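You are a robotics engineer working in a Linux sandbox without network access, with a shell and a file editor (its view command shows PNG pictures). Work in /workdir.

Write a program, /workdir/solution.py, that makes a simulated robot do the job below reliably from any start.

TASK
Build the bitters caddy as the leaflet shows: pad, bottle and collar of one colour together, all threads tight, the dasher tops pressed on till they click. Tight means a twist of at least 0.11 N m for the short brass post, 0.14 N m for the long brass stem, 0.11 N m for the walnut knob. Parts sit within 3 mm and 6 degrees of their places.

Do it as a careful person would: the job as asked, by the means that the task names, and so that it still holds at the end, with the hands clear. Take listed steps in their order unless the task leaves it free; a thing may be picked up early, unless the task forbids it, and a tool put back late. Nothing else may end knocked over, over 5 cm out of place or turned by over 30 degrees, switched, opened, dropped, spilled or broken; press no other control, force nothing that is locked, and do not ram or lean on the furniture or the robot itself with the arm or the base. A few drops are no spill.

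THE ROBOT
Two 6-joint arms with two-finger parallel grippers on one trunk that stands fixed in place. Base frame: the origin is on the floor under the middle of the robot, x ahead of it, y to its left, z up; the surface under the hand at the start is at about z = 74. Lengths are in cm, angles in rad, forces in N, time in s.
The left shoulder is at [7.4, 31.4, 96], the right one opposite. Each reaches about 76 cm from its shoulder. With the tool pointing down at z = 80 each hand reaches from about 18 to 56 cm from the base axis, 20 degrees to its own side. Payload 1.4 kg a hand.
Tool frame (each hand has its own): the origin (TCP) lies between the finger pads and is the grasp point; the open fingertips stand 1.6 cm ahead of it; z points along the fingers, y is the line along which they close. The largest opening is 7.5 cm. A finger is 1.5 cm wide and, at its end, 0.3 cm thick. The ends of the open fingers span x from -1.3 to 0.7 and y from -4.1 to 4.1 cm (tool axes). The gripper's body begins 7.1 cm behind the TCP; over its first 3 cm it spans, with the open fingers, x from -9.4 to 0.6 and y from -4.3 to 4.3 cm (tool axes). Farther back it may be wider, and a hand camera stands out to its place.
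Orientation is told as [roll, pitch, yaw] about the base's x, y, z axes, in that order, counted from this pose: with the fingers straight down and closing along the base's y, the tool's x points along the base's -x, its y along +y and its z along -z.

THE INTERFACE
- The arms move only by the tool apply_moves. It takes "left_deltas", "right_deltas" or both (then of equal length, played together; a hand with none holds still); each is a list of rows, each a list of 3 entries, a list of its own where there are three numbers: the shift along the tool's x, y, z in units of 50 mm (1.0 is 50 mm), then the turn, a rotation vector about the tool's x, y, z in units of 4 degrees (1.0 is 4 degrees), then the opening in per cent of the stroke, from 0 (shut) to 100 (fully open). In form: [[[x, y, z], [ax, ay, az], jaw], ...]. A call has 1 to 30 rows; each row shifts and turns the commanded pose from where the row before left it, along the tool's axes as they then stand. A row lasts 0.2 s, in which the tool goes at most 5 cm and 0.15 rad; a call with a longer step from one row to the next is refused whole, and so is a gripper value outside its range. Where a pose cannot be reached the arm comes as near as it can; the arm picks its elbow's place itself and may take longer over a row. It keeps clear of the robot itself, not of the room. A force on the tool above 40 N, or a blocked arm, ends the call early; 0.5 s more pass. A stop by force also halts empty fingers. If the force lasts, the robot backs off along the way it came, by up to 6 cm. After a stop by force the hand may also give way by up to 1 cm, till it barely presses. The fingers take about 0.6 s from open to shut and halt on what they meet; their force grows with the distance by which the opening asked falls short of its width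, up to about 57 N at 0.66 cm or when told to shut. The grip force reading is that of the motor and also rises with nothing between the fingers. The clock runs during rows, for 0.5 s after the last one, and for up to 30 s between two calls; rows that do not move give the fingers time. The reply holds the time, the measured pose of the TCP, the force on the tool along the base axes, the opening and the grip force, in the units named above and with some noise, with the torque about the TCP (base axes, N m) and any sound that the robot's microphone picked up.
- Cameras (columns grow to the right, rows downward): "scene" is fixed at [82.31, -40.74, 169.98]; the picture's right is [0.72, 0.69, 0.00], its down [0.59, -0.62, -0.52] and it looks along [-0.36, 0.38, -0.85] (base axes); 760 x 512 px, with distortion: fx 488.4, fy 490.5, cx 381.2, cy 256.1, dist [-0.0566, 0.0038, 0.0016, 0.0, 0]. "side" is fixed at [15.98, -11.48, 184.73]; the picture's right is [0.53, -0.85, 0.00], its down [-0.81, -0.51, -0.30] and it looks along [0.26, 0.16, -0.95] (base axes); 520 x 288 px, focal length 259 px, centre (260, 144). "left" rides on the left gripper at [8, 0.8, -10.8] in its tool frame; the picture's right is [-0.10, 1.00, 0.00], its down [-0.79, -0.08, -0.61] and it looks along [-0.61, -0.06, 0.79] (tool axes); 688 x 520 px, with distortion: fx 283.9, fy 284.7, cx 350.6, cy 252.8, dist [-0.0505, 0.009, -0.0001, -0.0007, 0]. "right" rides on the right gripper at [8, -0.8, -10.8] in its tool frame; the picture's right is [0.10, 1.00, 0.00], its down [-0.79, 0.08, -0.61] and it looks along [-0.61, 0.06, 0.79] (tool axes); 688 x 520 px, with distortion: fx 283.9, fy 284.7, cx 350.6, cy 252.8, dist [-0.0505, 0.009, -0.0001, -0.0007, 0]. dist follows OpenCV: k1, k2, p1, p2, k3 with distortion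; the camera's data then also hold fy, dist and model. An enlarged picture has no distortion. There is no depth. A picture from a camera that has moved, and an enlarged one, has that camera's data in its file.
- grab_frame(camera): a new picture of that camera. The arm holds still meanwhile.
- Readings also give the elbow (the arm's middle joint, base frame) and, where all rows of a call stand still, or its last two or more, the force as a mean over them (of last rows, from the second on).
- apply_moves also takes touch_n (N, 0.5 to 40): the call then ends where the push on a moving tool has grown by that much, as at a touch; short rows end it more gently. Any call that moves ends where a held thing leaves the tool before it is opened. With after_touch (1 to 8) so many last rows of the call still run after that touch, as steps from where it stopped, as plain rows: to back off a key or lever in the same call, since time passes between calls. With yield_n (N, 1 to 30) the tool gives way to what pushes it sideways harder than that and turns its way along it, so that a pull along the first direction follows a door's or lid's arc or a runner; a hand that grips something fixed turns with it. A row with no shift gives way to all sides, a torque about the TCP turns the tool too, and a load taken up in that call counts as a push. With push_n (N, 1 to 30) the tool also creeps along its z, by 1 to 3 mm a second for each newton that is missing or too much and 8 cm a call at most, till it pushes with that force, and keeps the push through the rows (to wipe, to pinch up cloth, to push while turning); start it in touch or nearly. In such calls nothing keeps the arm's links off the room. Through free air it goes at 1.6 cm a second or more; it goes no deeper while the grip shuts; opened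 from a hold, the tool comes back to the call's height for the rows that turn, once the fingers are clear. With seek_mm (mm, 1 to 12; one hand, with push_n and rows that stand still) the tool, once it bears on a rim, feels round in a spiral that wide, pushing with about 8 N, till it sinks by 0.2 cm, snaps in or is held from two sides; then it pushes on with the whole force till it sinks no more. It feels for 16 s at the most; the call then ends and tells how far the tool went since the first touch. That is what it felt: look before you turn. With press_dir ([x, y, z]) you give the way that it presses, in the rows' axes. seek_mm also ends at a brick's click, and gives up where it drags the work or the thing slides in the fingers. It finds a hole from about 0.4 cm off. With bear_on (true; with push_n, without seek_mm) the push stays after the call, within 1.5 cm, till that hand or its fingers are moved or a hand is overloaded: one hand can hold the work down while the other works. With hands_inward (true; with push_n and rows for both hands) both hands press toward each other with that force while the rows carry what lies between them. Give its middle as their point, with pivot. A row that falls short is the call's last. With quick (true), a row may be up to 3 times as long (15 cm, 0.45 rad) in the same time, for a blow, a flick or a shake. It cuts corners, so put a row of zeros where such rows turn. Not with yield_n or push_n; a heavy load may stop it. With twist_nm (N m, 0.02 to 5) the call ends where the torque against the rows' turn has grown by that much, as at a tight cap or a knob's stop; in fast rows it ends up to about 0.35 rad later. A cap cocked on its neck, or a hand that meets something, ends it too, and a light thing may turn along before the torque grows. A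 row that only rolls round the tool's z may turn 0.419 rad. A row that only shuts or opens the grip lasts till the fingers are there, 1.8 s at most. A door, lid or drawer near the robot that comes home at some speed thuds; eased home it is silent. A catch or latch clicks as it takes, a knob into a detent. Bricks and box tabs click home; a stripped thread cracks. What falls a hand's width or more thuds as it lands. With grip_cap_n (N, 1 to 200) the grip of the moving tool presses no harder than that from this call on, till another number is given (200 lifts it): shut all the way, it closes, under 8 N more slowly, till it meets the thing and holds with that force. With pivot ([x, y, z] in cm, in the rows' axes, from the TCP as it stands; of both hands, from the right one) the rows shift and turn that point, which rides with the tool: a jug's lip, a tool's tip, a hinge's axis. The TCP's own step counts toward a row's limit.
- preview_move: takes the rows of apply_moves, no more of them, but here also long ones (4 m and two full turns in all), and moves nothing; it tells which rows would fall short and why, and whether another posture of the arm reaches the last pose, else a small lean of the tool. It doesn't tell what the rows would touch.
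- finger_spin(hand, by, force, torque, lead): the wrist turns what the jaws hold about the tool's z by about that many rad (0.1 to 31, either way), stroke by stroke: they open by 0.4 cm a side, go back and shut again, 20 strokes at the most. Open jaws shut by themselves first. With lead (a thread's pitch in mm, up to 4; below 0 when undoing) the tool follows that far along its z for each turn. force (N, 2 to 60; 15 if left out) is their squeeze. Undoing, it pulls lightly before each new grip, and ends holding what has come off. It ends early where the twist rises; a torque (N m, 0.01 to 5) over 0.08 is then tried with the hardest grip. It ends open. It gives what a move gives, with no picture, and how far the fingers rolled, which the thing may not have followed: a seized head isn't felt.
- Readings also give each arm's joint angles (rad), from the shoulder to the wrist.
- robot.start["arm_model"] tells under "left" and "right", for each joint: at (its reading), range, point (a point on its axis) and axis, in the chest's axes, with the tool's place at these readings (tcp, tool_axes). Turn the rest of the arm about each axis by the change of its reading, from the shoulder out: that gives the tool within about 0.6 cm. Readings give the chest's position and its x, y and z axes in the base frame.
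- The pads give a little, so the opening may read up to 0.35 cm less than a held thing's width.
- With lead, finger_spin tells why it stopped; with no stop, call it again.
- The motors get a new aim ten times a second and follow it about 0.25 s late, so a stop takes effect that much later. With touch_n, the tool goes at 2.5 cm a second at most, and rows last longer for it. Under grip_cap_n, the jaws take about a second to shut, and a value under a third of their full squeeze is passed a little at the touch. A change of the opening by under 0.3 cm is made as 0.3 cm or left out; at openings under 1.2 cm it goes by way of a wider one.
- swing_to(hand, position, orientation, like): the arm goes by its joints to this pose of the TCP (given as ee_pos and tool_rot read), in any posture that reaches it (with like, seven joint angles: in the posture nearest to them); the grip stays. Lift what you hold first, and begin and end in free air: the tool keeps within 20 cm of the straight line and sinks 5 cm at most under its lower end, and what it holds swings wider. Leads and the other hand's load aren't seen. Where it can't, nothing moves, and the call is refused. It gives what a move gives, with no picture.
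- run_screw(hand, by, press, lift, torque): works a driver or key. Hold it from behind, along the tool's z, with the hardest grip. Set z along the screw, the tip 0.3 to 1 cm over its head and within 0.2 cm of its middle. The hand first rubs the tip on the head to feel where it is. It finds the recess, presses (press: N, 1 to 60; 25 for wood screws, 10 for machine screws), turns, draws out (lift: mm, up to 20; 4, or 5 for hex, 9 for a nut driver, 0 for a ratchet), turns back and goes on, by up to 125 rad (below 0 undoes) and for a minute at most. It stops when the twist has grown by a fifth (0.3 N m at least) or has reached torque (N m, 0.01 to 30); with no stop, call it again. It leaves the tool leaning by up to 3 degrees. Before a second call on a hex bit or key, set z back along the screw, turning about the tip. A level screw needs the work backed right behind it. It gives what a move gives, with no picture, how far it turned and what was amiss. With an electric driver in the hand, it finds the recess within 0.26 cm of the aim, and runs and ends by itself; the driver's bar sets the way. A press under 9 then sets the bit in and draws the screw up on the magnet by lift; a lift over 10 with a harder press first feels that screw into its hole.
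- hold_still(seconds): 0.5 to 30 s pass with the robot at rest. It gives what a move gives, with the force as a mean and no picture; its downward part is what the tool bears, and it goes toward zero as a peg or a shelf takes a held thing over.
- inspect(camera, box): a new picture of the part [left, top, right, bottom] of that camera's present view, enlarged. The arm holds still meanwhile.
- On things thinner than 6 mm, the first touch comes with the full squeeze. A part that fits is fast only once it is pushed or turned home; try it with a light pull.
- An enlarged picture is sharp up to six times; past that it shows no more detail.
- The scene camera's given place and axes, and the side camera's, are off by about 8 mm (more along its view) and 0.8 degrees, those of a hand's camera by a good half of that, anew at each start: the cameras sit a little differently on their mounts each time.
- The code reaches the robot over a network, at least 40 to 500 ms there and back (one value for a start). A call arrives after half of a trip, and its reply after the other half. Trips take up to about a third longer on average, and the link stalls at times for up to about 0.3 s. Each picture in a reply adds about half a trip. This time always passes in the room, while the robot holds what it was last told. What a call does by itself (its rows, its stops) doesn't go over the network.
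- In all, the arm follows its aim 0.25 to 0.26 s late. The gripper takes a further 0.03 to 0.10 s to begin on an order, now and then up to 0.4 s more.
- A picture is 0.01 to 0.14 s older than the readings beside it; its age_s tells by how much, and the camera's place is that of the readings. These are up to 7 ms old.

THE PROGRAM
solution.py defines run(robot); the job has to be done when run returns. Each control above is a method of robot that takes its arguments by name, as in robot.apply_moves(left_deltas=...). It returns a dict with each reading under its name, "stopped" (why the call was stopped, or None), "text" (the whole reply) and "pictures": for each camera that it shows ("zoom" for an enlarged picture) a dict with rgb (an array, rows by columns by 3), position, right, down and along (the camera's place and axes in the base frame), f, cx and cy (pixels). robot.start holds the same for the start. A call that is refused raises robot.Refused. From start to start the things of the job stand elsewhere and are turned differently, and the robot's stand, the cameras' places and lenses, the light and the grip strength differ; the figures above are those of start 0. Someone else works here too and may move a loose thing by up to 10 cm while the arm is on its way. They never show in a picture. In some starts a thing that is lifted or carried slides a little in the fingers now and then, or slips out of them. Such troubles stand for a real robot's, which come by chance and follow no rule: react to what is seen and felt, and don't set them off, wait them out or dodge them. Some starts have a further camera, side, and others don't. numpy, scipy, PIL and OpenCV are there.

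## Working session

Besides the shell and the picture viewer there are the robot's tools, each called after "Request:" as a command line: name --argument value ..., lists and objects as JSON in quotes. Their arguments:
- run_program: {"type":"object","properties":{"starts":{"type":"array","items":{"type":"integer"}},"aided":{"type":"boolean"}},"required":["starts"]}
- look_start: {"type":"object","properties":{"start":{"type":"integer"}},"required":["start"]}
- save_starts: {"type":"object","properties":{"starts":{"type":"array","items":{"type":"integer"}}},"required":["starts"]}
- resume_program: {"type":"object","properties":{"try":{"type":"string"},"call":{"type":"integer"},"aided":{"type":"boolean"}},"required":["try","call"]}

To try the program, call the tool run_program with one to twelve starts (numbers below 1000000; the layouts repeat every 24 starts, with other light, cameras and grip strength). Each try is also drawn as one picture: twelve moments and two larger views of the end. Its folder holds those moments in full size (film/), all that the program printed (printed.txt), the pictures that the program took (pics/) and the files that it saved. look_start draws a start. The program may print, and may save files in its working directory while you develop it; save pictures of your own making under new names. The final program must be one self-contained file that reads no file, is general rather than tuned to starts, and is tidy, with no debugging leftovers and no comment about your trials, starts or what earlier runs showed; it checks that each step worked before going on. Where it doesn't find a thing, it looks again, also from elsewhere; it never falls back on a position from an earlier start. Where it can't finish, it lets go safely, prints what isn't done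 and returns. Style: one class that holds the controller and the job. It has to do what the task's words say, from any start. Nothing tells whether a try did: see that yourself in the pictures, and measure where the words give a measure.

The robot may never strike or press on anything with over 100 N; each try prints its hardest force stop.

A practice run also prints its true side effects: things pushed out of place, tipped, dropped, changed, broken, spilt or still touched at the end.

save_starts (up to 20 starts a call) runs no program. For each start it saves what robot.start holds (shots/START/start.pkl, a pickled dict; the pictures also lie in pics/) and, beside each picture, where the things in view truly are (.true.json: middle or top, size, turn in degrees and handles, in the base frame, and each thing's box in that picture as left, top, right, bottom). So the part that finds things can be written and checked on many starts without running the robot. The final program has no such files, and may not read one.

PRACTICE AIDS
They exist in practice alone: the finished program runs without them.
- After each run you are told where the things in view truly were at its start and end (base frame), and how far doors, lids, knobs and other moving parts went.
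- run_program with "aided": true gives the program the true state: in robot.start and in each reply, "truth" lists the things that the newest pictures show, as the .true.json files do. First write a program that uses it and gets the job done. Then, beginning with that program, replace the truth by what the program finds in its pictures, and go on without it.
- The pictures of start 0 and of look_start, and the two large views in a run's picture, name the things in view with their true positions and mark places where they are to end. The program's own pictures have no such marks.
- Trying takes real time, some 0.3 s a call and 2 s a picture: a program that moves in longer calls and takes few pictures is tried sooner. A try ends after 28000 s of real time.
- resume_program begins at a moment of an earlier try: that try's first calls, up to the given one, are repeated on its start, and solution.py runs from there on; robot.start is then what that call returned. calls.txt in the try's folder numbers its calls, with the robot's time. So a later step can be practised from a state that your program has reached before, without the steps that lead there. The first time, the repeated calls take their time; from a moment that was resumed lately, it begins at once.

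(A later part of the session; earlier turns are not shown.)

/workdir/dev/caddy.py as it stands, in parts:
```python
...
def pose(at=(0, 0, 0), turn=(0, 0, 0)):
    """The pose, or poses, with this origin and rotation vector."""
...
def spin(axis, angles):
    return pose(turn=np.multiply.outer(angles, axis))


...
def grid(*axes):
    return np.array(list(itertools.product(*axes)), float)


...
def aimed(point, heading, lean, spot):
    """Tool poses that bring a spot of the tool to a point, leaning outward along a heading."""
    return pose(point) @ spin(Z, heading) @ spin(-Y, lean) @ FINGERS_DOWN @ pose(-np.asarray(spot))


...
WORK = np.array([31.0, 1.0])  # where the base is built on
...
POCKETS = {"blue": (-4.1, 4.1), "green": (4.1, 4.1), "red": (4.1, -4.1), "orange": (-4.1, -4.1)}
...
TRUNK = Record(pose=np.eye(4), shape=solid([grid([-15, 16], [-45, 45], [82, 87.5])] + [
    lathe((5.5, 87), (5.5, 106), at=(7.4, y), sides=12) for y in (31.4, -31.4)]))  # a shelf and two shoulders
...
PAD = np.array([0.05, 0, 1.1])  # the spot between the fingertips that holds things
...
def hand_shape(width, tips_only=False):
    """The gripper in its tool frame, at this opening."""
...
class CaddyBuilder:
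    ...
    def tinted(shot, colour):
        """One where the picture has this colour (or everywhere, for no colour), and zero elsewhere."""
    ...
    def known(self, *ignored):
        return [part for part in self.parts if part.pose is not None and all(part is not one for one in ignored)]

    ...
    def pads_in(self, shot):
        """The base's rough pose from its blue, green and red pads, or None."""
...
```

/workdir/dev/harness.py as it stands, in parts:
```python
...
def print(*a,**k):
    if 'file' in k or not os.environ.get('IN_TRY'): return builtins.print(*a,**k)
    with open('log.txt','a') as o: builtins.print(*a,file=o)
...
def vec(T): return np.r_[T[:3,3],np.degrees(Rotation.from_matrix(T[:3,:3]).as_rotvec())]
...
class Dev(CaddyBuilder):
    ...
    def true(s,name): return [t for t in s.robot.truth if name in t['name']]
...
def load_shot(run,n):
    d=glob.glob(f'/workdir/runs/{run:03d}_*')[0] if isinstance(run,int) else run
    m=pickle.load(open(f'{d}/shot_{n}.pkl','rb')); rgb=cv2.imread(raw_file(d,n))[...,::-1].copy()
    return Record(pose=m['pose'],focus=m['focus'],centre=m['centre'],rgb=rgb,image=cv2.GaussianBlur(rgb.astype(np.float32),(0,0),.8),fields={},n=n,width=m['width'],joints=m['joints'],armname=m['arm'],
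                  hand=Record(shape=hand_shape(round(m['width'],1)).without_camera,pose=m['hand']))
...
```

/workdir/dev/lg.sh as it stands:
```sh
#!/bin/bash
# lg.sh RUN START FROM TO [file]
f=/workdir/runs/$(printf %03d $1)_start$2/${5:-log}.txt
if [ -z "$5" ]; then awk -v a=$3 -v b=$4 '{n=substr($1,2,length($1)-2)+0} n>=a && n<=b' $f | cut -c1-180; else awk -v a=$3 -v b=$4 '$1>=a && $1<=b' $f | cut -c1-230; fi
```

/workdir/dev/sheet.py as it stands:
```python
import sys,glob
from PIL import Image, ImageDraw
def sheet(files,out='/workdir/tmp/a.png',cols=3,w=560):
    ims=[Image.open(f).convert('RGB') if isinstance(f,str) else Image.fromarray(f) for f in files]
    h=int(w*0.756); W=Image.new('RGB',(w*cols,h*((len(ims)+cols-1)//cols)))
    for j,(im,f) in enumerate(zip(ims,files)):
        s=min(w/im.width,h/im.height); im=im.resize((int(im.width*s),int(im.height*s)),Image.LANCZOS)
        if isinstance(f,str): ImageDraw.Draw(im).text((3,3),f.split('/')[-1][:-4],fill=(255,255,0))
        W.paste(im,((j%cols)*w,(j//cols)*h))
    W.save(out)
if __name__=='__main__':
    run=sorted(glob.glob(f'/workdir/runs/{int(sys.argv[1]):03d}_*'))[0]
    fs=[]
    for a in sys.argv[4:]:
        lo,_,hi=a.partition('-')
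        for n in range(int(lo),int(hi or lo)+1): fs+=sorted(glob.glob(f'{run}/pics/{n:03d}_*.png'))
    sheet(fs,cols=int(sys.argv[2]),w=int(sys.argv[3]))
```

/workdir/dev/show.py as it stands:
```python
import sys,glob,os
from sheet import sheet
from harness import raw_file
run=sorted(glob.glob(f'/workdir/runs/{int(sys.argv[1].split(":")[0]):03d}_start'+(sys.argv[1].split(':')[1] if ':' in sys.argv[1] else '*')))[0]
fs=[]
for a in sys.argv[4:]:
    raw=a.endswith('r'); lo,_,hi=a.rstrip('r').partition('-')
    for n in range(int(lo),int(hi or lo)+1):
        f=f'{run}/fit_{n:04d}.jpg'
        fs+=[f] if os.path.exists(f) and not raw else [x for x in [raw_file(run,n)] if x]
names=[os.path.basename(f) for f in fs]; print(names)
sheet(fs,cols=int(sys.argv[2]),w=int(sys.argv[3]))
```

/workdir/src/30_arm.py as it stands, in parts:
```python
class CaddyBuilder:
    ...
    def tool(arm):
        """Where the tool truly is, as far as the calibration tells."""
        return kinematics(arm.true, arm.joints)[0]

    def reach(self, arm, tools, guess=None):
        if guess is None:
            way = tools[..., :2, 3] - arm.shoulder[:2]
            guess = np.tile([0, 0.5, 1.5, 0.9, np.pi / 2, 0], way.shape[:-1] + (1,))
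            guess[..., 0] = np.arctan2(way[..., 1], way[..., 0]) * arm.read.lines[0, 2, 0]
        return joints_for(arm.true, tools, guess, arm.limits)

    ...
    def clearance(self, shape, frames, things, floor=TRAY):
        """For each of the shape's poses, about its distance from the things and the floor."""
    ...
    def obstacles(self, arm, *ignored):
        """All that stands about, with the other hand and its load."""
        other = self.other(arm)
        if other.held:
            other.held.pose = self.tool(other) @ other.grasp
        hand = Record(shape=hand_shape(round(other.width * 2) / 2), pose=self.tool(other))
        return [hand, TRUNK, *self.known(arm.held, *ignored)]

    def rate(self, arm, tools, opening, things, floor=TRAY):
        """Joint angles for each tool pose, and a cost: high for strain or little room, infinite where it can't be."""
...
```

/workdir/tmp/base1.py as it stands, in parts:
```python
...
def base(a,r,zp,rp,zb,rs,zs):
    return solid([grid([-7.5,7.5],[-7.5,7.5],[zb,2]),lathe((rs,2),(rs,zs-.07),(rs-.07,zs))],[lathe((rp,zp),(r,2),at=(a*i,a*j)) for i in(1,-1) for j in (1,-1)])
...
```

View /workdir/runs/031_start133/film.png

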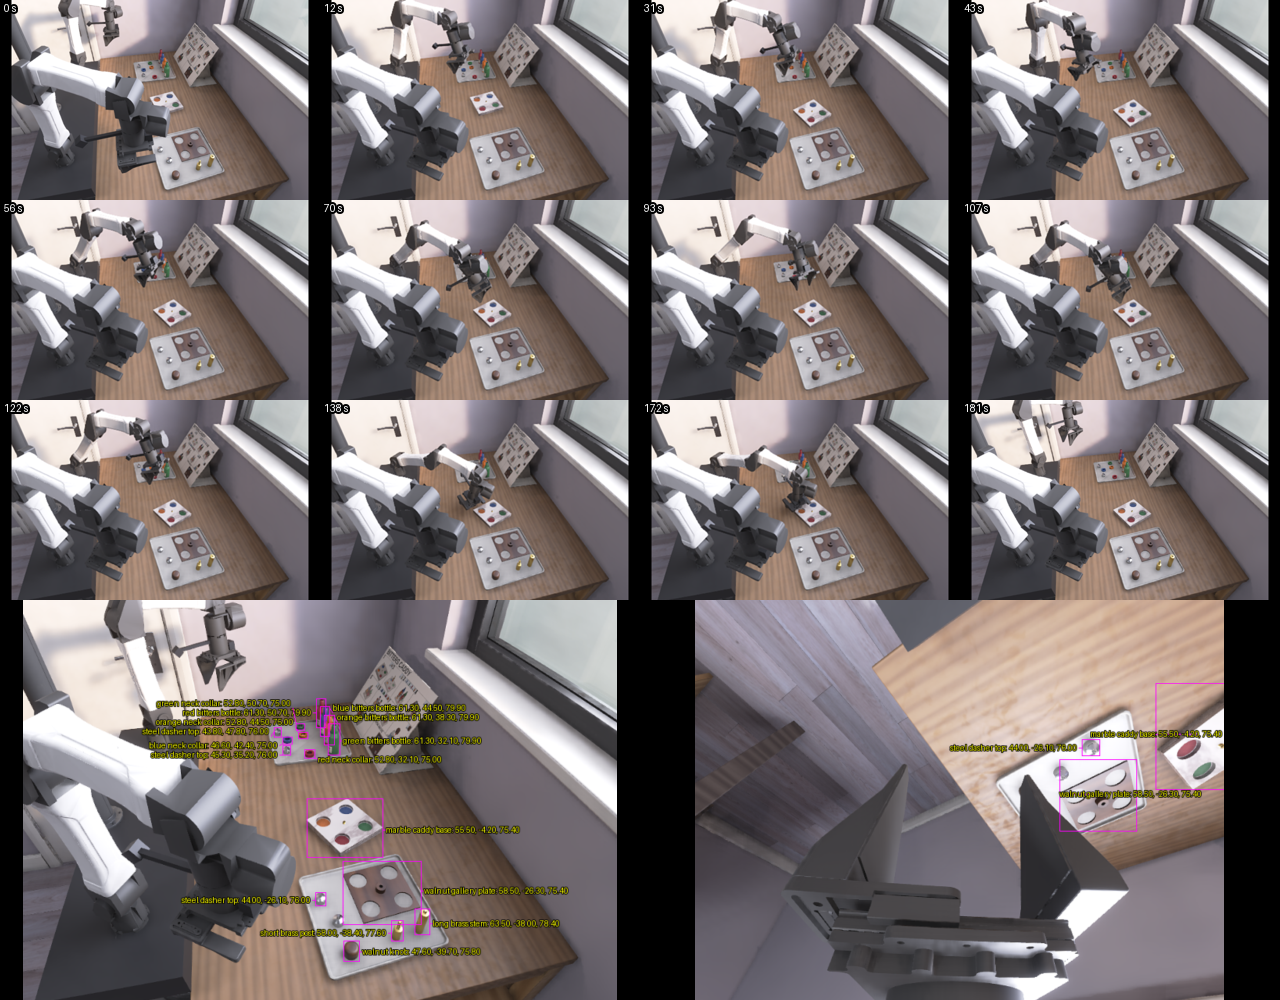

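```bash
cd /workdir; ls runs/031_start128/state_* runs/031_start129/state_* runs/031_start131/state_* | tr '\n' ' '; cat > tmp/q.py <<'E'
import sys; sys.path.insert(0,'/workdir/dev')
from harness import *
def load(run,start,call):
    d=object.__new__(CaddyBuilder); d.__dict__.update(pickle.load(open(f"/workdir/runs/{run:03d}_start{start}/state_{call}.pkl",'rb'))); return d
for a in((31,128,439),(31,129,427)):
    d=load(*a); arm=d.right; part=arm.held; print(a,vec(arm.grasp),arm.width,vec(d.base.pose),vec(d.tool(d.left)))
    target=part.host.pose@part.seat
    turns=spin(Z,np.arange(4)*np.pi/2); things=d.obstacles(arm); op=round(arm.width+1.2,1)
    for st in(np.eye(4),pose(8*Z)):
        tools=target@st@turns@inv(arm.grasp); j,ok=d.reach(arm,tools); print(ok,j.round(2).tolist())
        for t in things:
            c=d.clearance(hand_shape(op),tools,[t],74)
            if c.min()<1: print('  ',getattr(t,'name','?'),c)
E
python3 tmp/q.py; cd dev; python3 show.py 31:133 4 390 16 18 20 22 24 26 28 30 32 34 39 41
```

```text
runs/031_start128/state_164.pkl runs/031_start128/state_260.pkl runs/031_start128/state_292.pkl runs/031_start128/state_329.pkl runs/031_start128/state_364.pkl runs/031_start128/state_385.pkl runs/031_start128/state_422.pkl runs/031_start128/state_439.pkl runs/031_start128/state_440.pkl runs/031_start128/state_441.pkl runs/031_start128/state_442.pkl runs/031_start128/state_443.pkl runs/031_start128/state_444.pkl runs/031_start128/state_445.pkl runs/031_start128/state_62.pkl runs/031_start128/state_87.pkl runs/031_start129/state_242.pkl runs/031_start129/state_277.pkl runs/031_start129/state_310.pkl runs/031_start129/state_343.pkl runs/031_start129/state_376.pkl runs/031_start129/state_411.pkl runs/031_start129/state_427.pkl runs/031_start129/state_428.pkl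 runs/031_start129/state_429.pkl runs/031_start129/state_430.pkl runs/031_start129/state_431.pkl runs/031_start129/state_432.pkl runs/031_start129/state_433.pkl runs/031_start129/state_58.pkl runs/031_start129/state_83.pkl runs/031_start131/state_191.pkl runs/031_start131/state_224.pkl runs/031_start131/state_256.pkl runs/031_start131/state_289.pkl runs/031_start131/state_323.pkl runs/031_start131/state_360.pkl runs/031_start131/state_468.pkl runs/031_start131/state_501.pkl runs/031_start131/state_534.pkl runs/031_start131/state_565.pkl runs/031_start131/state_59.pkl runs/031_start131/state_595.pkl runs/031_start131/state_632.pkl runs/031_start131/state_664.pkl runs/031_start131/state_701.pkl runs/031_start131/state_734.pkl runs/031_start131/state_84.pkl runs/031_start131/state_900.pkl (31, 128, 439) [   0.332    0.001    2.243   -0.214 -169.453    0.068] 2.27 [ 32.197  -0.013  74.012  -0.111   0.313 -43.56 ] [ 24.062  42.173 100.176 -53.2   171.608   0.242]
[ True  True  True False] [[0.83, 0.62, 1.64, 0.84, 1.79, 1.62], [0.86, 0.61, 1.65, 0.64, 1.61, 0.08], [0.89, 0.61, 1.64, 0.82, 1.42, -1.46], [0.91, 0.56, 1.72, 0.99, 1.59, -1.98]]
   brass post [0.809 0.816 0.811 0.814]
   blue bottle [ 1.439 -0.156 -0.161  1.407]
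   green bottle [-0.156 -0.201  1.451  1.363]
   red bottle [-0.205  1.434  1.355 -0.189]
   orange bottle [ 1.344  1.475 -0.22  -0.127]
[ True  True  True False] [[0.83, 0.52, 1.46, 1.11, 1.79, 1.62], [0.86, 0.51, 1.47, 0.92, 1.61, 0.08], [0.89, 0.52, 1.46, 1.09, 1.42, -1.46], [0.9, 0.46, 1.54, 1.27, 1.59, -1.98]]
(31, 129, 427) [   0.126   -0.001    2.333 -127.121 -127.435   -0.107] 2.28 [31.975  0.036 74.175 -0.277 -0.036 46.953] [  23.619   41.801   99.943   52.846 -171.564    0.211]
[ True  True  True False] [[0.76, 0.6, 1.68, 0.83, 1.61, 1.51], [0.87, 0.76, 1.41, 0.95, 1.61, 0.05], [0.99, 0.62, 1.66, 0.84, 1.62, -1.4], [0.93, 0.4, 2.01, 0.71, 1.62, -1.98]]
   brass post [0.816 0.811 0.814 0.809]
   blue bottle [ 1.664  1.596 -0.539 -0.508]
   green bottle [ 1.595 -0.539 -0.508  1.625]
   red bottle [-0.539 -0.526  1.611  1.626]
   orange bottle [-0.537  1.661  1.648 -0.535]
[ True  True  True False] [[0.76, 0.49, 1.51, 1.11, 1.61, 1.51], [0.87, 0.68, 1.22, 1.22, 1.61, 0.05], [0.99, 0.51, 1.49, 1.12, 1.62, -1.4], [0.93, 0.26, 1.84, 1.01, 1.62, -1.98]]
['fit_0016.jpg', '023_zoom.png', '025_zoom.png', '028_zoom.png', '030_zoom.png', '033_zoom.png', '035_zoom.png', '038_zoom.png', '040_zoom.png', 'fit_0034.jpg', 'fit_0039.jpg', 'fit_0041.jpg']
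```

View /workdir/tmp/a.png

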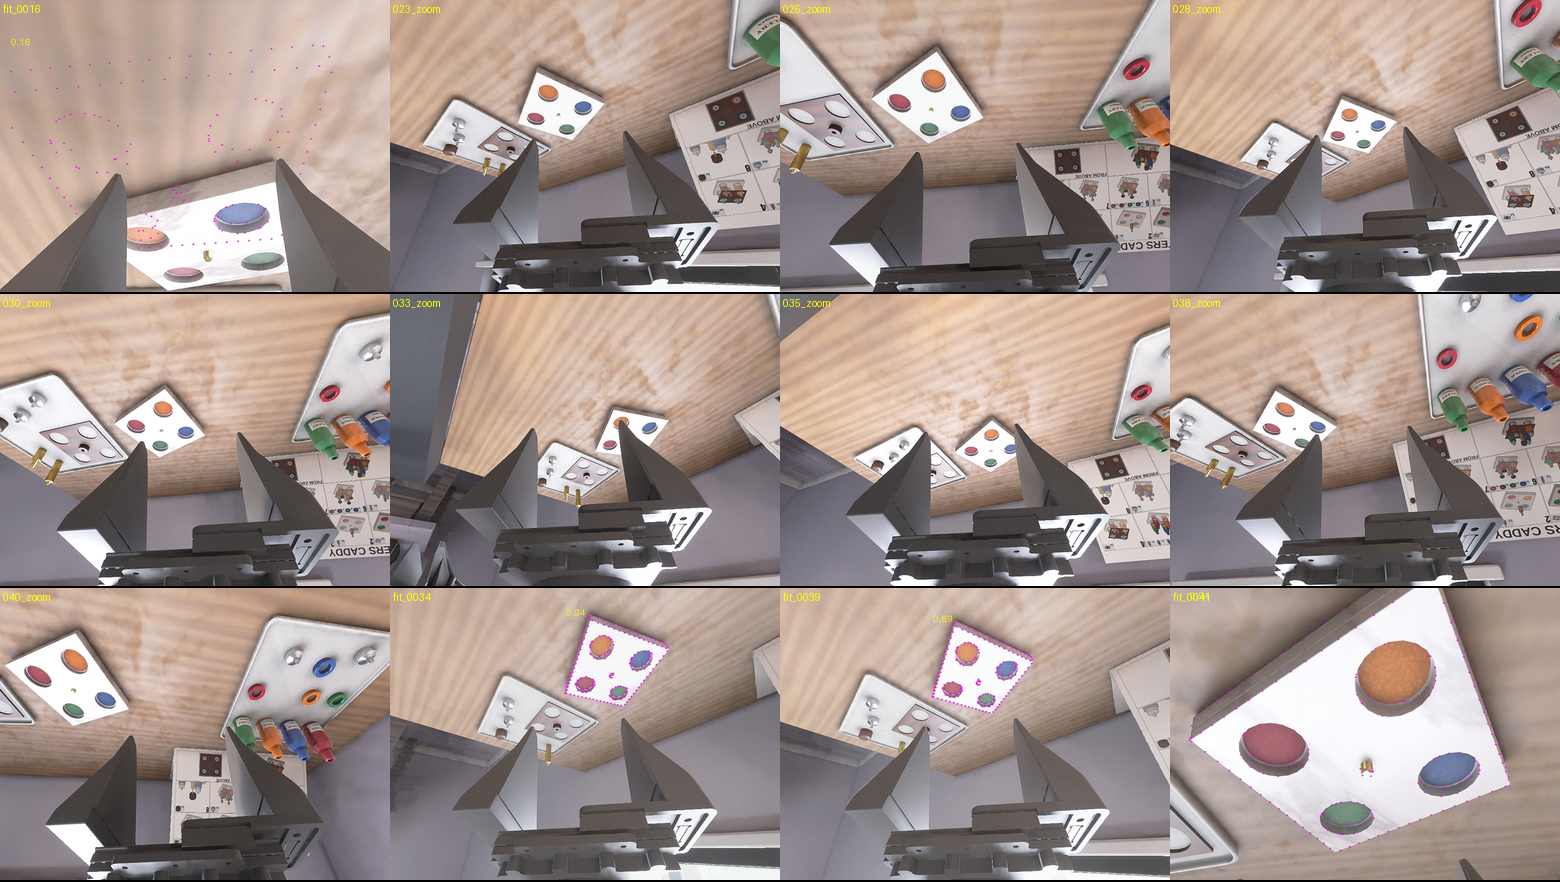

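```bash
cd /workdir; cat > tmp/q.py <<'E'
import sys; sys.path.insert(0,'/workdir/dev')
from harness import *
def load(run,start,call):
    d=object.__new__(CaddyBuilder); d.__dict__.update(pickle.load(open(f"/workdir/runs/{run:03d}_start{start}/state_{call}.pkl",'rb'))); return d
d=load(31,129,427); arm=d.right; part=arm.held; target=part.host.pose@part.seat
things=[t for t in d.known(part) if t.done]
for op in(2.3,2.9,3.5):
    leans=np.arange(-3,9)*.09
    tools=target@aimed(1.25*Z,0,leans,PAD)
    print(op,d.clearance(hand_shape(op),tools,things,74).round(2))
print(np.degrees(leans).round())
for n in(18,20,22,24,26,28,30,32,34):
    sh=load_shot('/workdir/runs/031_start133',n); B=pose([55.5,-4.2,74],Z*np.radians(-65))
    hsv=cv2.cvtColor(sh.image/255,cv2.COLOR_RGB2HSV)
    print(n,[(c,int(d.tinted(sh,c).sum())) for c in POCKETS],[np.sort(cv2.connectedComponentsWithStats(d.tinted(sh,c).astype(np.uint8))[2][1:,4])[::-1][:4].tolist() for c in POCKETS],d.pads_in(sh) is not None)
sh=load_shot('/workdir/runs/031_start133',18); hsv=cv2.cvtColor(sh.image/255,cv2.COLOR_RGB2HSV); k=sh.image.shape[1]/390
for u,v in((158,93),(193,107),(176,129),(143,116)): print(hsv[int(v*k),int(u*k)])
E
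python3 tmp/q.py; grep -h -A1 "install plate" runs/03[01]_*/log.txt | grep hold | cut -c1-60
```

```text
2.3 [-0.1  -0.06 -0.01  0.05  0.18  0.36  0.53  0.46  0.24 -0.04 -0.17 -0.18]
2.9 [-0.4  -0.36 -0.31 -0.25 -0.09  0.08  0.27  0.57  0.14 -0.07 -0.43 -0.48]
3.5 [-0.7  -0.65 -0.6  -0.53 -0.37 -0.17  0.11  0.47  0.14 -0.36 -0.61 -0.76]
[-15. -10.  -5.   0.   5.  10.  15.  21.  26.  31.  36.  41.]
18 [('blue', 237), ('green', 1924), ('red', 157), ('orange', 0)] [[237], [1846, 78], [137, 8, 7, 5], []] False
20 [('blue', 408), ('green', 2077), ('red', 1651), ('orange', 2752)] [[342, 37, 24, 4], [1974, 35, 21, 20], [1008, 516, 89, 33], [2264, 343, 78, 59]] False
22 [('blue', 113), ('green', 2157), ('red', 1433), ('orange', 5)] [[113], [2139, 6, 6, 5], [1381, 40, 6, 5], [5]] False
24 [('blue', 974), ('green', 1316), ('red', 966), ('orange', 1807)] [[788, 165, 16, 5], [1272, 27, 17], [613, 230, 77, 34], [1619, 114, 47, 25]] False
26 [('blue', 114), ('green', 0), ('red', 69), ('orange', 0)] [[114], [], [69], []] False
28 [('blue', 50), ('green', 1304), ('red', 705), ('orange', 257)] [[34, 16], [1277, 16, 11], [591, 63, 51], [221, 26, 10]] False
30 [('blue', 2098), ('green', 1234), ('red', 1534), ('orange', 3040)] [[1601, 325, 113, 27], [1158, 45, 31], [706, 613, 110, 67], [1914, 1021, 83, 20]] False
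32 [('blue', 2025), ('green', 1133), ('red', 2732), ('orange', 1822)] [[909, 732, 376, 8], [596, 527, 8, 2], [1636, 577, 519], [1047, 447, 304, 22]] False
34 [('blue', 573), ('green', 202), ('red', 381), ('orange', 688)] [[573], [202], [381], [688]] True
[21.322  0.576  0.853]
[224.442   0.426   0.673]
[141.984   0.247   0.567]
[350.863   0.443   0.687]
[382]   hold [ 58.3 -23.3  76.4] tilt 20 q [0.15 1.02 1.15 0
[385]   hold [ 57.9 -26.4  76.8] tilt 21 q [0.07 1.01 1.16 0
[376]   hold [ 57.7 -26.   76.5] tilt 20 q [0.09 1.02 1.17 0
[380]   hold [ 57.8 -15.2  76.4] tilt 25 q [0.31 1.03 1.17 0
[376]   hold [ 56.6 -26.8  77. ] tilt 16 q [0.08 1.   1.17 0
[346]   hold [ 57.8 -26.6  76.5] tilt 20 q [0.06 1.09 1.03 0
[383]   hold [ 57.8 -26.7  76.7] tilt 20 q [0.07 1.01 1.18 0
[393]   hold [ 58.9 -30.8  76.8] tilt 21 q [-0.02  1.03  1.1
[411]   hold [ 58.7 -30.7  76.7] tilt 21 q [-0.02  1.03  1.1
[341]   hold [ 58.6 -28.7  76.6] tilt 20 q [ 0.03  1.04  1.1
[425]   hold [ 57.1 -25.9  76.6] tilt 15 q [0.09 1.06 1.07 0
[414]   hold [ 49.2 -31.3  76.6] tilt 0 q [-0.04  0.99  1.21
[381]   hold [ 58.3 -38.   76.8] tilt 15 q [-0.13  1.1   0.9
[381]   hold [ 57.9 -26.2  76.6] tilt 15 q [0.06 1.1  0.98 0
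[341]   hold [ 57.6 -26.7  76.5] tilt 15 q [0.09 1.07 1.03 0
[376]   hold [ 59.9 -32.2  76.7] tilt 20 q [-0.07  1.03  1.1
[376]   hold [ 58.4 -25.3  76.8] tilt 21 q [0.1  1.04 1.13 0
[395]   hold [ 58.6 -31.8  76.6] tilt 20 q [-0.03  1.06  1.0
```

```bash
cd /workdir; f(){ echo "--- $1"; dev/lg.sh 31 $1 $2 $3 | grep -v "saw\|hold \|====\|install"; }; f 128 350 381; f 134 298 372; f 135 305 335; f 123 292 335;  f 129 325 346
```

```text
--- 128
[350]     held 1.23 [-0.02  0.09  0.04 -0.34  0.67  0.25] grasp [   5.8    0.1    9.1   19.  -141.9   -5.5]
[350]     caddy True 0.6 [ 0.02  0.04 -0.01  0.15 -0.15  0.3 ]
[353]     held 1.18 [ 0.31  0.07 -0.24 -0.35  2.04  0.29] grasp [   6.1    0.2    8.8   18.9 -139.9   -5.3]
[353]     caddy True 0.64 [ 0.01 -0.03  0.02  0.18  0.47  0.15]
[358] PROBE near bottle left heading 12 fk [ 0.8 -0.2 11.9]
[360] PROBE wiggle0 bottle left heading 11 fk [1.  0.3 7.3]
[361] PROBE wiggle0.8 bottle left heading 12 fk [2.9 1.9 7.1]
[362] PROBE wiggle1.6 bottle left heading 11 fk [2.9 2.7 7. ]
[363] PROBE wiggle2.4 bottle left heading 11 fk [4.6 5.5 6.9]
[364] PROBE wiggle3.2 bottle left heading 11 fk [4.7 6.3 7.4]
[364] PROBE down bottle left heading 11 fk [4.7 6.3 7.4]
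[364] SETBACK the red bottle doesn't go on
[369]     held 1.27 [-0.29 -0.09  0.23  0.32 -1.93 -0.25] grasp [   5.8    0.1    9.1   19.  -141.8   -5.5]
[369]     caddy True 0.6 [-0.03 -0.02 -0.01 -0.31 -0.49 -0.19]
[372]     held 1.23 [-0.01 -0.    0.01  0.03 -0.08 -0.03] grasp [   5.8    0.1    9.1   19.  -141.9   -5.5]
[372]     caddy True 0.63 [-0.04 -0.   -0.    0.32  0.56  0.04]
[377] PROBE near bottle left heading 11 fk [ 0.2  0.2 11.4]
[379] PROBE wiggle0 bottle left heading 11 fk [-0.   0.7  0.8]
[381] PROBE down bottle left heading 11 fk [ 0.2 -0.7 -0.4]
--- 134
[299]     held 1.25 [ 0.01 -0.05 -0.03  0.09  0.13 -0.02] grasp [   5.8   -0.1    8.8   18.9 -142.7   -6.4]
[299]     caddy True 0.7 [-0.07  0.09 -0.1   0.34 -0.14 -0.18]
[302]     held 1.24 [ 0.27  0.06 -0.18 -0.35  1.92  0.25] grasp [   6.1   -0.     8.6   18.8 -140.8   -6.1]
[302]     caddy True 0.69 [ 0.01  0.02  0.   -0.09 -0.01  0.06]
[306] PROBE near bottle left heading 1 fk [ 0.1 -0.9 10.5]
[308] PROBE wiggle0 bottle left heading 1 fk [3.6 0.1 7.6]
[309] PROBE wiggle0.8 bottle left heading 1 fk [3.4 0.5 7.7]
[310] PROBE wiggle1.6 bottle left heading 0 fk [4.5 4.  7.7]
[311] PROBE wiggle2.4 bottle left heading 0 fk [5.4 4.8 7.7]
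[312] PROBE wiggle3.2 bottle left heading 0 fk [5.3 6.  8.4]
[312] PROBE down bottle left heading 0 fk [5.3 6.  8.4]
[312] SETBACK the red bottle doesn't go on
[317]     held 1.27 [-0.25 -0.01  0.19  0.04 -1.73 -0.04] grasp [   5.8   -0.     8.8   19.  -142.5   -6. ]
[317]     caddy True 0.7 [0.05 0.04 0.   0.11 0.06 0.08]
[320]     held 1.19 [-0.    0.01  0.   -0.02 -0.04  0.01] grasp [   5.8   -0.     8.8   19.  -142.5   -5.9]
[320]     caddy True 0.7 [-0.07 -0.06  0.01 -0.08 -0.07 -0.13]
[322] PROBE near bottle left heading 1 fk [ 0.4  0.5 11.9]
[324] PROBE wiggle0 bottle left heading 1 fk [-0.3  0.3  2.2]
[326] PROBE down bottle left heading 1 fk [-0.  -0.2  0.2]
[330]     caddy True 0.66 [-0.02 -0.06 -0.04 -0.   -0.01 -0.05]
[330]   confirm [  0.07   0.06   0.01  -0.09   0.29 164.74]
[348]     held 1.2 [-0.05 -0.07  0.05  0.1   0.48 -0.07] grasp [   4.9   -0.1    9.2   -0.2 -148.6   -0.2]
[348]     caddy True 0.6 [ 0.03 -0.07  0.02 -0.13 -0.35  0.47]
[351]     held 1.16 [ 0.3  -0.02 -0.16  0.17  2.24 -0.11] grasp [   5.2   -0.1    9.1   -0.3 -146.3   -0.5]
[351]     caddy True 0.57 [0.01 0.05 0.06 0.07 0.01 0.11]
[353] PROBE near bottle left heading 1 fk [-1.   0.  11.5]
[355] PROBE wiggle0 bottle left heading 0 fk [1.3 0.3 7. ]
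[356] PROBE wiggle0.8 bottle left heading 0 fk [1.8 1.3 6.9]
[357] PROBE wiggle1.6 bottle left heading 0 fk [3.1 4.5 7.3]
[358] PROBE wiggle2.4 bottle left heading 0 fk [4.4 5.1 7.1]
[359] PROBE wiggle3.2 bottle left heading 0 fk [6.2 5.4 7.3]
[359] PROBE down bottle left heading 0 fk [6.2 5.4 7.3]
[359] SETBACK the orange bottle doesn't go on
[364]     held 1.19 [-0.28  0.04  0.14 -0.23 -2.07  0.16] grasp [   5.    -0.1    9.2   -0.1 -148.4   -0.1]
[364]     caddy True 0.61 [ 0.01  0.   -0.03 -0.04  0.02 -0.02]
[367]     held 1.05 [-0.    0.    0.01 -0.01 -0.07  0.01] grasp [   5.    -0.1    9.2   -0.1 -148.5   -0.1]
[367]     caddy True 0.58 [-0.03 -0.03  0.02  0.02  0.02 -0.07]
[370] PROBE near bottle left heading 1 fk [ 0.5 -0.2 11.7]
[372] PROBE wiggle0 bottle left heading 1 fk [-0.2  0.9  0.8]
--- 135
[308]     held 1.18 [ 0.28 -0.03  0.23 -0.    1.81 -0.  ] grasp [   5.3   -0.     9.7   19.1 -146.3   -5.5]
[308]     caddy True 0.56 [ 0.09  0.02 -0.02 -0.01 -0.5   0.51]
[311]     held 1.11 [ 0.25  0.02 -0.11 -0.08  1.98  0.08] grasp [   5.5    0.     9.6   18.9 -144.3   -5.6]
[311]     caddy True 0.48 [-0.04 -0.03  0.08  0.66  0.27 -0.22]
[314] PROBE near bottle left heading -1 fk [ 0.4  0.4 10.4]
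[316] PROBE wiggle0 bottle left heading -2 fk [-0.   0.8  5.9]
[317] PROBE wiggle0.8 bottle left heading -1 fk [0.2 1.5 5.8]
[318] PROBE wiggle1.6 bottle left heading -2 fk [0.5 1.2 5.9]
[319] PROBE wiggle2.4 bottle left heading -2 fk [1.7 5.5 6. ]
[320] PROBE wiggle3.2 bottle left heading -2 fk [3.4 6.1 6.2]
[320] PROBE down bottle left heading -2 fk [3.4 6.1 6.2]
[320] SETBACK the orange bottle doesn't go on
[325]     held 1.19 [-0.19 -0.01  0.11  0.03 -1.37 -0.03] grasp [   5.3   -0.     9.7   19.1 -145.7   -5.5]
[325]     caddy True 0.56 [ 0.03  0.   -0.09 -0.64 -0.21  0.22]
[328]     held 1.17 [-0.01 -0.02 -0.01  0.08 -0.09 -0.06] grasp [   5.3   -0.     9.7   19.  -145.8   -5.6]
[328]     caddy True 0.47 [ 0.05  0.02  0.04 -0.16 -0.1   0.13]
[330] PROBE near bottle left heading -1 fk [ 0.  -0.2 11.3]
[332] PROBE wiggle0 bottle left heading -1 fk [-3.2  1.   0.1]
[334] PROBE down bottle left heading -1 fk [-2.9  0.9 -0.7]
--- 123
[296]     held 1.13 [-0.03 -0.01 -0.06  0.06  0.45 -0.06] grasp [   4.9    0.     9.2  -19.6 -147.5    5.5]
[296]     caddy True 0.79 [ 0.06  0.12 -0.05 -0.05  0.12  0.22]
[299]     held 1.08 [ 0.    0.   -0.02 -0.03 -0.02 -0.  ] grasp [   4.9    0.     9.2  -19.6 -147.6    5.6]
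[299]     caddy True 0.77 [-0.02 -0.   -0.01  0.05 -0.02 -0.05]
[301] PROBE near bottle left heading -2 fk [ 0.3 -0.7 11.4]
[303] PROBE wiggle0 bottle left heading -3 fk [-0.5  1.4  1.9]
[305] PROBE down bottle left heading -2 fk [-0.2  1.6 -0.3]
[309]     caddy True 0.73 [ 0.15 -0.07 -0.11  0.14 -0.04  0.51]
[309]   confirm [   0.37   -0.18    0.01    2.2    -0.62 -179.48]
[309] SETBACK the green bottle isn't in its place
[329]     held 0.92 [-0.02 -0.01 -0.28  0.08 -0.33 -0.01] grasp [  0.1   0.   10.5 -89.7 155.8  -0.2]
[329]     caddy True 0.62 [-0.24 -0.03  0.19 -0.11 -0.03 -0.75]
[332]     held 0.89 [ 0.02 -0.01  0.33  0.05  0.1   0.  ] grasp [  0.1  -0.   10.8 -89.8 155.8  -0.1]
[332]     caddy True 0.6 [ 0.05 -0.01 -0.02  0.06 -0.09 -0.06]
[335] PROBE near bottle right heading 4 fk [-0.2 -0.4 11.1]
--- 129
[329]     held 1.0 [ 0.06  0.04  0.01 -0.32  0.61  0.21] grasp [   4.8    0.1    9.4   19.9 -147.8   -4.8]
[329]     caddy True 0.51 [ 0.01 -0.08 -0.05  0.05 -0.38  0.04]
[332]     held 1.09 [ 0.11 -0.02 -0.1   0.1   0.62 -0.06] grasp [   4.9    0.     9.3   19.8 -147.2   -5.1]
[332]     caddy True 0.51 [-0.06 -0.04  0.07 -0.06  0.27  0.31]
[335] PROBE near bottle left heading 2 fk [ 0.1  0.5 10.8]
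[337] PROBE wiggle0 bottle left heading 2 fk [-0.1  0.   0.3]
[339] PROBE down bottle left heading 2 fk [-0.1 -0.  -0.6]
[343]     caddy True 0.74 [-0.05 -0.07  0.01 -0.08  0.09 -0.48]
[343]   confirm [   0.01   -0.39   -0.13   -1.81   -2.78 -104.99]
[343] SETBACK the red bottle isn't in its place
```

```bash
cd /workdir; f(){ echo "--- $1"; dev/lg.sh 31 $1 $2 $3 | grep -v "saw\|hold \|====\|install"; }; f 139 810 850; f 141 410 450; f 128 148 180; f 136 10 25; dev/lg.sh 31 139 822 832 trace
```

```text
--- 139
[816]     held 0.91 [-0.03  0.03  0.07  0.13  2.69  0.  ] grasp [   0.1    0.     2.3  -45.7 -171.2    1. ]
[816]     caddy True 0.49 [ 0.31 -0.19  0.04 -0.09 -0.42  0.59]
[819]     held 0.89 [-0.   -0.01  0.    0.18 -0.12 -0.01] grasp [   0.1    0.     2.3  -45.7 -171.3    0.7]
[819]     caddy True 0.52 [-0.   -0.08  0.05 -0.28 -0.25  0.01]
[823] PROBE near knob right heading 73 fk [-0.6 -0.4 11.6]
[825] PROBE wiggle1.2 knob right heading 74 fk [ 0.4 -0.9  7.4]
[826] PROBE wiggle0 knob right heading 74 fk [ 0.  -0.5  7.2]
[826] PROBE down knob right heading 74 fk [ 0.  -0.5  7.2]
[827] PROBE turned knob right heading 22 fk [-0.  -1.2  7.2]
[828] PROBE pulled knob right heading 22 fk [ 1.8 -2.3 17.9]
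[828] SETBACK the knob hasn't caught its thread
[829] SETBACK the hand can't get there
[829] SETBACK the hand can't get there
[829] SETBACK the hand can't get there
[833]     held 0.94 [-0.09  0.01  0.05 -0.05 -1.34  0.  ] grasp [   0.1    0.     2.4  -46.1 -172.5    0.2]
[833]     caddy True 0.54 [-0.02 -0.02  0.01 -0.03  0.24 -0.28]
[836]     held 0.89 [ 0.01  0.    0.   -0.05  0.19 -0.01] grasp [   0.1    0.     2.4  -46.  -172.4    0.4]
[836]     caddy True 0.49 [-0.04 -0.05 -0.04 -0.38 -0.25  0.07]
[840] PROBE near knob right heading 43 fk [-0.  -0.6 11.6]
[842] PROBE wiggle1.2 knob right heading 44 fk [ 0.9 -0.8  6.8]
[843] PROBE wiggle0 knob right heading 43 fk [0.8 0.4 6.6]
[843] PROBE down knob right heading 43 fk [0.8 0.4 6.6]
[844] PROBE turned knob right heading -8 fk [ 1.2 -1.3  6. ]
[845] PROBE pulled knob right heading -8 fk [ 0.2 -1.1  7. ]
--- 141
[413]     held 1.02 [ 0.11 -0.01 -0.04  0.17  0.1  -0.04] grasp [   0.6   -0.     2.2 -115.9 -116.1   21.1]
[413]     caddy True 0.59 [-0.1   0.2  -0.17 -0.26  0.01  0.1 ]
[421]     held 1.01 [-0.    0.   -0.    0.05 -0.06 -0.  ] grasp [   0.6   -0.     2.2 -115.9 -116.1   21. ]
[421]     caddy True 0.51 [-0.01 -0.09  0.09 -0.01  0.12 -0.09]
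[423] PROBE near plate right heading -5 fk [ 0.6  0.3 30. ]
[425] PROBE wiggle0 plate right heading -5 fk [ 0.6  0.7 26.8]
[426] PROBE wiggle0.8 plate right heading -5 fk [ 1.2  0.2 27.1]
[427] PROBE wiggle1.6 plate right heading -5 fk [ 1.8 -0.5 27.1]
[428] PROBE wiggle2.4 plate right heading -5 fk [ 2.5 -0.7 27.1]
[429] PROBE wiggle3.2 plate right heading -5 fk [ 2.7 -2.1 27.2]
[429] PROBE down plate right heading -5 fk [ 2.7 -2.1 27.2]
[429] SETBACK the plate doesn't go on
[434]     held 1.03 [0.   0.   0.   0.01 0.11 0.01] grasp [   0.6   -0.     2.2 -115.8 -116.    21.1]
[434]     caddy True 0.6 [ 0.01  0.06 -0.19 -0.07  0.03  0.03]
[439]     held 1.01 [-0.   -0.   -0.   -0.02 -0.06 -0.  ] grasp [   0.6   -0.     2.2 -115.8 -116.1   21. ]
[439]     caddy True 0.49 [-0.06 -0.13  0.16 -0.47  0.04 -0.54]
[442] PROBE near plate right heading -5 fk [ 0.7 -0.  29.3]
[444] PROBE wiggle0 plate right heading -5 fk [-1.1 -1.5 18.7]
[446] PROBE down plate right heading -5 fk [-1.4 -0.4  1.5]
[450]     caddy True 0.52 [ 0.06  0.21  0.06  0.59 -0.42  0.36]
[450]   confirm [  0.19  -0.02   0.13  -0.25  -0.11 -89.84]
--- 128
[151]     held 0.98 [-0.04  0.03  0.03  0.04  0.9   0.  ] grasp [  -0.     0.     3.7 -178.2  -23.7    1.5]
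[151]     caddy True 0.94 [-0.05 -0.14  0.07  0.01  0.09 -0.07]
[154]     held 0.99 [-0.01  0.    0.03 -0.01  0.18  0.  ] grasp [  -0.     0.     3.7 -178.2  -23.7    1.7]
[154]     caddy True 0.95 [-0.07  0.05  0.02 -0.07 -0.01  0.08]
[158] PROBE near post right heading 13 fk [ 0.1 -0.5 10.7]
[160] PROBE wiggle0 post right heading 13 fk [-1.8 -0.2  4.1]
[162] PROBE down post right heading 13 fk [-1.3  0.6  3.9]
[163] PROBE turned post right heading -39 fk [ 1.  -1.8  2.2]
[164] PROBE pulled post right heading -39 fk [ 6.3 -0.8  9.5]
[164] SETBACK the brass post hasn't caught its thread
[169]     held 0.96 [ 0.   -0.01 -0.04  0.09 -0.42  0.  ] grasp [  -0.     0.     3.7 -178.2  -23.7    1.1]
[169]     caddy True 0.94 [ 0.05  0.01 -0.01  0.06 -0.    0.02]
[172]     held 0.99 [-0.01  0.    0.02 -0.02  0.07  0.  ] grasp [  -0.1    0.     3.7 -178.2  -23.7    1.2]
[172]     caddy True 0.94 [ 0.   -0.05 -0.02 -0.03  0.01 -0.09]
[176] PROBE near post right heading 13 fk [ 0.8  0.2 11. ]
[178] PROBE wiggle0 post right heading 13 fk [1.5 0.5 1.3]
[180] PROBE down post right heading 13 fk [2.5 0.3 1.2]
--- 136
[14]     caddy True 0.91 [-0.09 -0.22  0.03 -0.1  -0.04 -0.1 ]
[18] left hand out of reach, approached as far as the arm can: row 24 (row 24: the arm would meet the robot's body; short by 0.3 cm and 0.0 rad)
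[18] SETBACK the arm can't go that way
822 apply r 14 t 1966.8 [30.98, 0.91, 91.85] [0.033, -0.061, 2.169] w 3.06 28.8 F [1.0, 2.2, 0.5] [-0.01, 0.02, 0.0]
823 apply r 14 t 1970.3 [30.9, 0.82, 91.9] [0.037, -0.061, 2.164] w 3.06 29.0 F [-2.2, -1.8, -1.1] [0.03, -0.01, -0.01]
824 apply r 6 t 1972.2 [30.94, 0.86, 91.46] [0.035, -0.061, 2.166] w 3.06 29.2 F [0.7, 1.8, 3.2] [0.02, 0.0, -0.05]
825 apply r 14 t 1975.7 [30.99, 0.85, 91.48] [0.028, -0.063, 2.173] w 3.06 28.9 F [4.6, 6.7, 4.5] [-0.09, -0.01, 0.01]
826 apply r 14 t 1979.2 [30.94, 0.85, 91.46] [0.03, -0.063, 2.171] w 3.06 28.7 F [2.6, 5.3, 2.8] [-0.06, -0.13, -0.01]
827 apply r 12 t 1982.3 [31.01, 0.8, 91.54] [0.033, -0.028, 1.267] w 3.06 29.4 F [-1.3, 1.0, 1.6] [-0.08, -0.03, 0.08]
828 apply r 12 t 1985.4 [31.16, 0.83, 92.6] [0.021, -0.047, 1.269] w 3.06 28.8 F [0.8, 1.1, -0.6] [0.0, 0.01, -0.03]
829 apply r 12 t 1988.6 [31.59, 1.39, 97.77] [0.009, -0.078, 1.273] w 3.06 29.3 F [-4.7, -6.0, -3.7] [0.01, -0.03, 0.0]
830 apply r 6 t 1991.0 [30.83, 0.73, 96.45] [0.037, -0.044, 1.644] w 3.06 28.7 F [2.2, 1.6, 0.6] [-0.07, -0.03, -0.1]
831 apply r 5 t 1992.7 [30.84, 0.81, 94.99] [0.037, -0.044, 1.646] w 3.06 29.4 F [5.0, 5.3, 1.3] [-0.09, -0.02, -0.02]
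832 apply r 14 t 1996.2 [30.85, 0.86, 95.01] [0.035, -0.049, 1.648] w 3.06 29.2 F [1.7, 1.1, 0.8] [0.02, 0.03, 0.01]
```

```bash
cd /workdir; cat > tmp/q.py <<'E'
import sys; sys.path.insert(0,'/workdir/dev')
from harness import *
def load(run,start,call):
    d=object.__new__(CaddyBuilder); d.__dict__.update(pickle.load(open(f"/workdir/runs/{run:03d}_start{start}/state_{call}.pkl",'rb'))); return d
d=load(31,129,58); d.whim=0; arm=d.left
walls, headings, leans = grid(np.arange(4) * np.pi / 2, [0, np.pi], np.arange(9) * 0.1).T
holds = spin(Z, walls) @ aimed([-4.1, 0, 1.3], headings, leans, [0.35, 0, 1.6])
for y in(20,10,5,0,-5):
    row=[]
    for x in(52,55,58,61,64):
        best=[]
        for yaw in np.arange(6)*np.pi/12:
            B=pose([x,y,74],Z*yaw); target=pose([*WORK,74],Z*np.pi/4)
            c=d.rate(arm,pose(3*Z)@B@holds,7.5,[])[1]+d.rate(arm,B@holds,7.5,[],74)[1]+d.rate(arm,target@holds,7.5,[TRUNK])[1]
            best.append(leans[np.isfinite(c)].min() if np.isfinite(c).any() else 9)
        row.append(''.join(str(int(round(b*10))) if b<9 else '-' for b in best))
    print(y,row)
E
python3 tmp/q.py; python3 - <<'E'
import json,glob
for s in range(24):
    d=json.load(open(f'/workdir/shots/{s}/pics/000_scene.true.json')); d=d if isinstance(d,list) else d.get('things',d)
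    print([t['centre'][:2] for t in d if 'base' in t['name']],end=' ')
E
grep -h -B3 "isn't where it was" runs/0[23]*/log.txt | grep -v "^--" | grep "hold \[\|SETBACK" | cut -c1-70 | tail -24; grep -h -A4 "isn't where it was" runs/0[23]*/log.txt | grep "recognise.*\[" | cut -c1-70 | tail
```

```text
20 ['000000', '000000', '111101', '233322', '777777']
10 ['000000', '111011', '233222', '777733', '88-888']
5 ['110010', '220222', '377333', '888777', '----88']
0 ['220222', '373333', '788777', '---888', '------']
-5 ['773333', '887777', '---888', '------', '------']
[[43.2, 9.0]] [[45.0, 6.4]] [[52.8, 13.8]] [[52.1, 3.4]] [[51.1, 9.6]] [[50.8, 4.0]] [[50.7, 13.5]] [[42.6, 7.0]] [[47.4, 2.4]] [[42.9, 3.6]] [[45.3, 10.0]] [[43.9, 11.5]] [[46.8, -1.8]] [[54.2, 4.4]] [[53.0, 1.3]] [[48.1, 13.3]] [[54.4, 2.5]] [[45.9, 16.6]] [[47.1, 1.9]] [[41.9, 10.0]] [[54.1, 1.4]] [[42.1, 8.5]] [[51.0, 8.9]] [[48.6, 13.1]] [88]   hold [ 53.3 -47.8  76.2] tilt 15 q [-0.39  1.04  1.12  0.76  1.
[91] SETBACK the brass post isn't where it was
[643]   hold [51.9 60.8 76.3] tilt 25 q [-0.59  1.08  1.07  0.54  1.52
[646] SETBACK the green collar isn't where it was
[653]   hold [52.  60.7 76.4] tilt 25 q [-0.59  1.08  1.07  0.54  1.53
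[656] SETBACK the green collar isn't where it was
[664]   hold [52.  60.7 76.3] tilt 25 q [-0.58  1.08  1.07  0.54  1.53
[670] SETBACK the green collar isn't where it was
[677]   hold [51.9 60.8 76.4] tilt 26 q [-0.57  1.08  1.07  0.55  1.65
[683] SETBACK the green collar isn't where it was
[690]   hold [51.9 60.7 76.4] tilt 25 q [-0.58  1.08  1.07  0.54  1.53
[693] SETBACK the green collar isn't where it was
[700]   hold [51.9 60.9 76.4] tilt 25 q [-0.59  1.08  1.07  0.54  1.54
[703] SETBACK the green collar isn't where it was
[710]   hold [51.9 60.8 76.3] tilt 25 q [-0.59  1.08  1.07  0.54  1.52
[716] SETBACK the green collar isn't where it was
[307]   hold [61.  27.4 84.1] tilt 32 q [ 0.01  0.9   1.14  0.58  1.44
[311] SETBACK the green bottle isn't where it was
[633]   hold [49.8 56.1 76.2] tilt 0 q [-0.44  1.12  0.98  1.03  1.56 
[637] SETBACK the orange collar isn't where it was
[491]   hold [50.  37.7 75.9] tilt 0 q [-0.21  1.04  1.15  0.88  1.51 
[494] SETBACK the blue collar isn't where it was
[606]   hold [ 36.8 -20.1  75. ] tilt 0 q [0.26 0.65 1.94 0.5  1.59 0.
[609] SETBACK the dasher isn't where it was
[649]   recognise green collar [52.2 61.2 74.   0.   0.2 -0.5]
[659]   recognise green collar [52.3 61.2 74.1 -0.   0.2 -0.2]
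[673]   recognise green collar [52.3 61.2 74.  -0.   0.2 -0.8]
[686]   recognise green collar [52.4 61.2 74.1  0.   0.2  0.1]
[696]   recognise green collar [52.3 61.2 74.1 -0.   0.2  0.1]
[706]   recognise green collar [52.3 61.2 74.1  0.   0.2 -0.3]
[314]   recognise green bottle [62.2 27.  73.6  0.2 -0.9  1.5]
[640]   recognise orange collar [59.3 53.4 74.   0.1  0.1  0.2]
[497]   recognise blue collar [44.7 43.4 74.4 -0.   0.  -0. ]
[612]   recognise dasher [ 36.3 -14.6  73.6   0.1   0.2   0.6]
```

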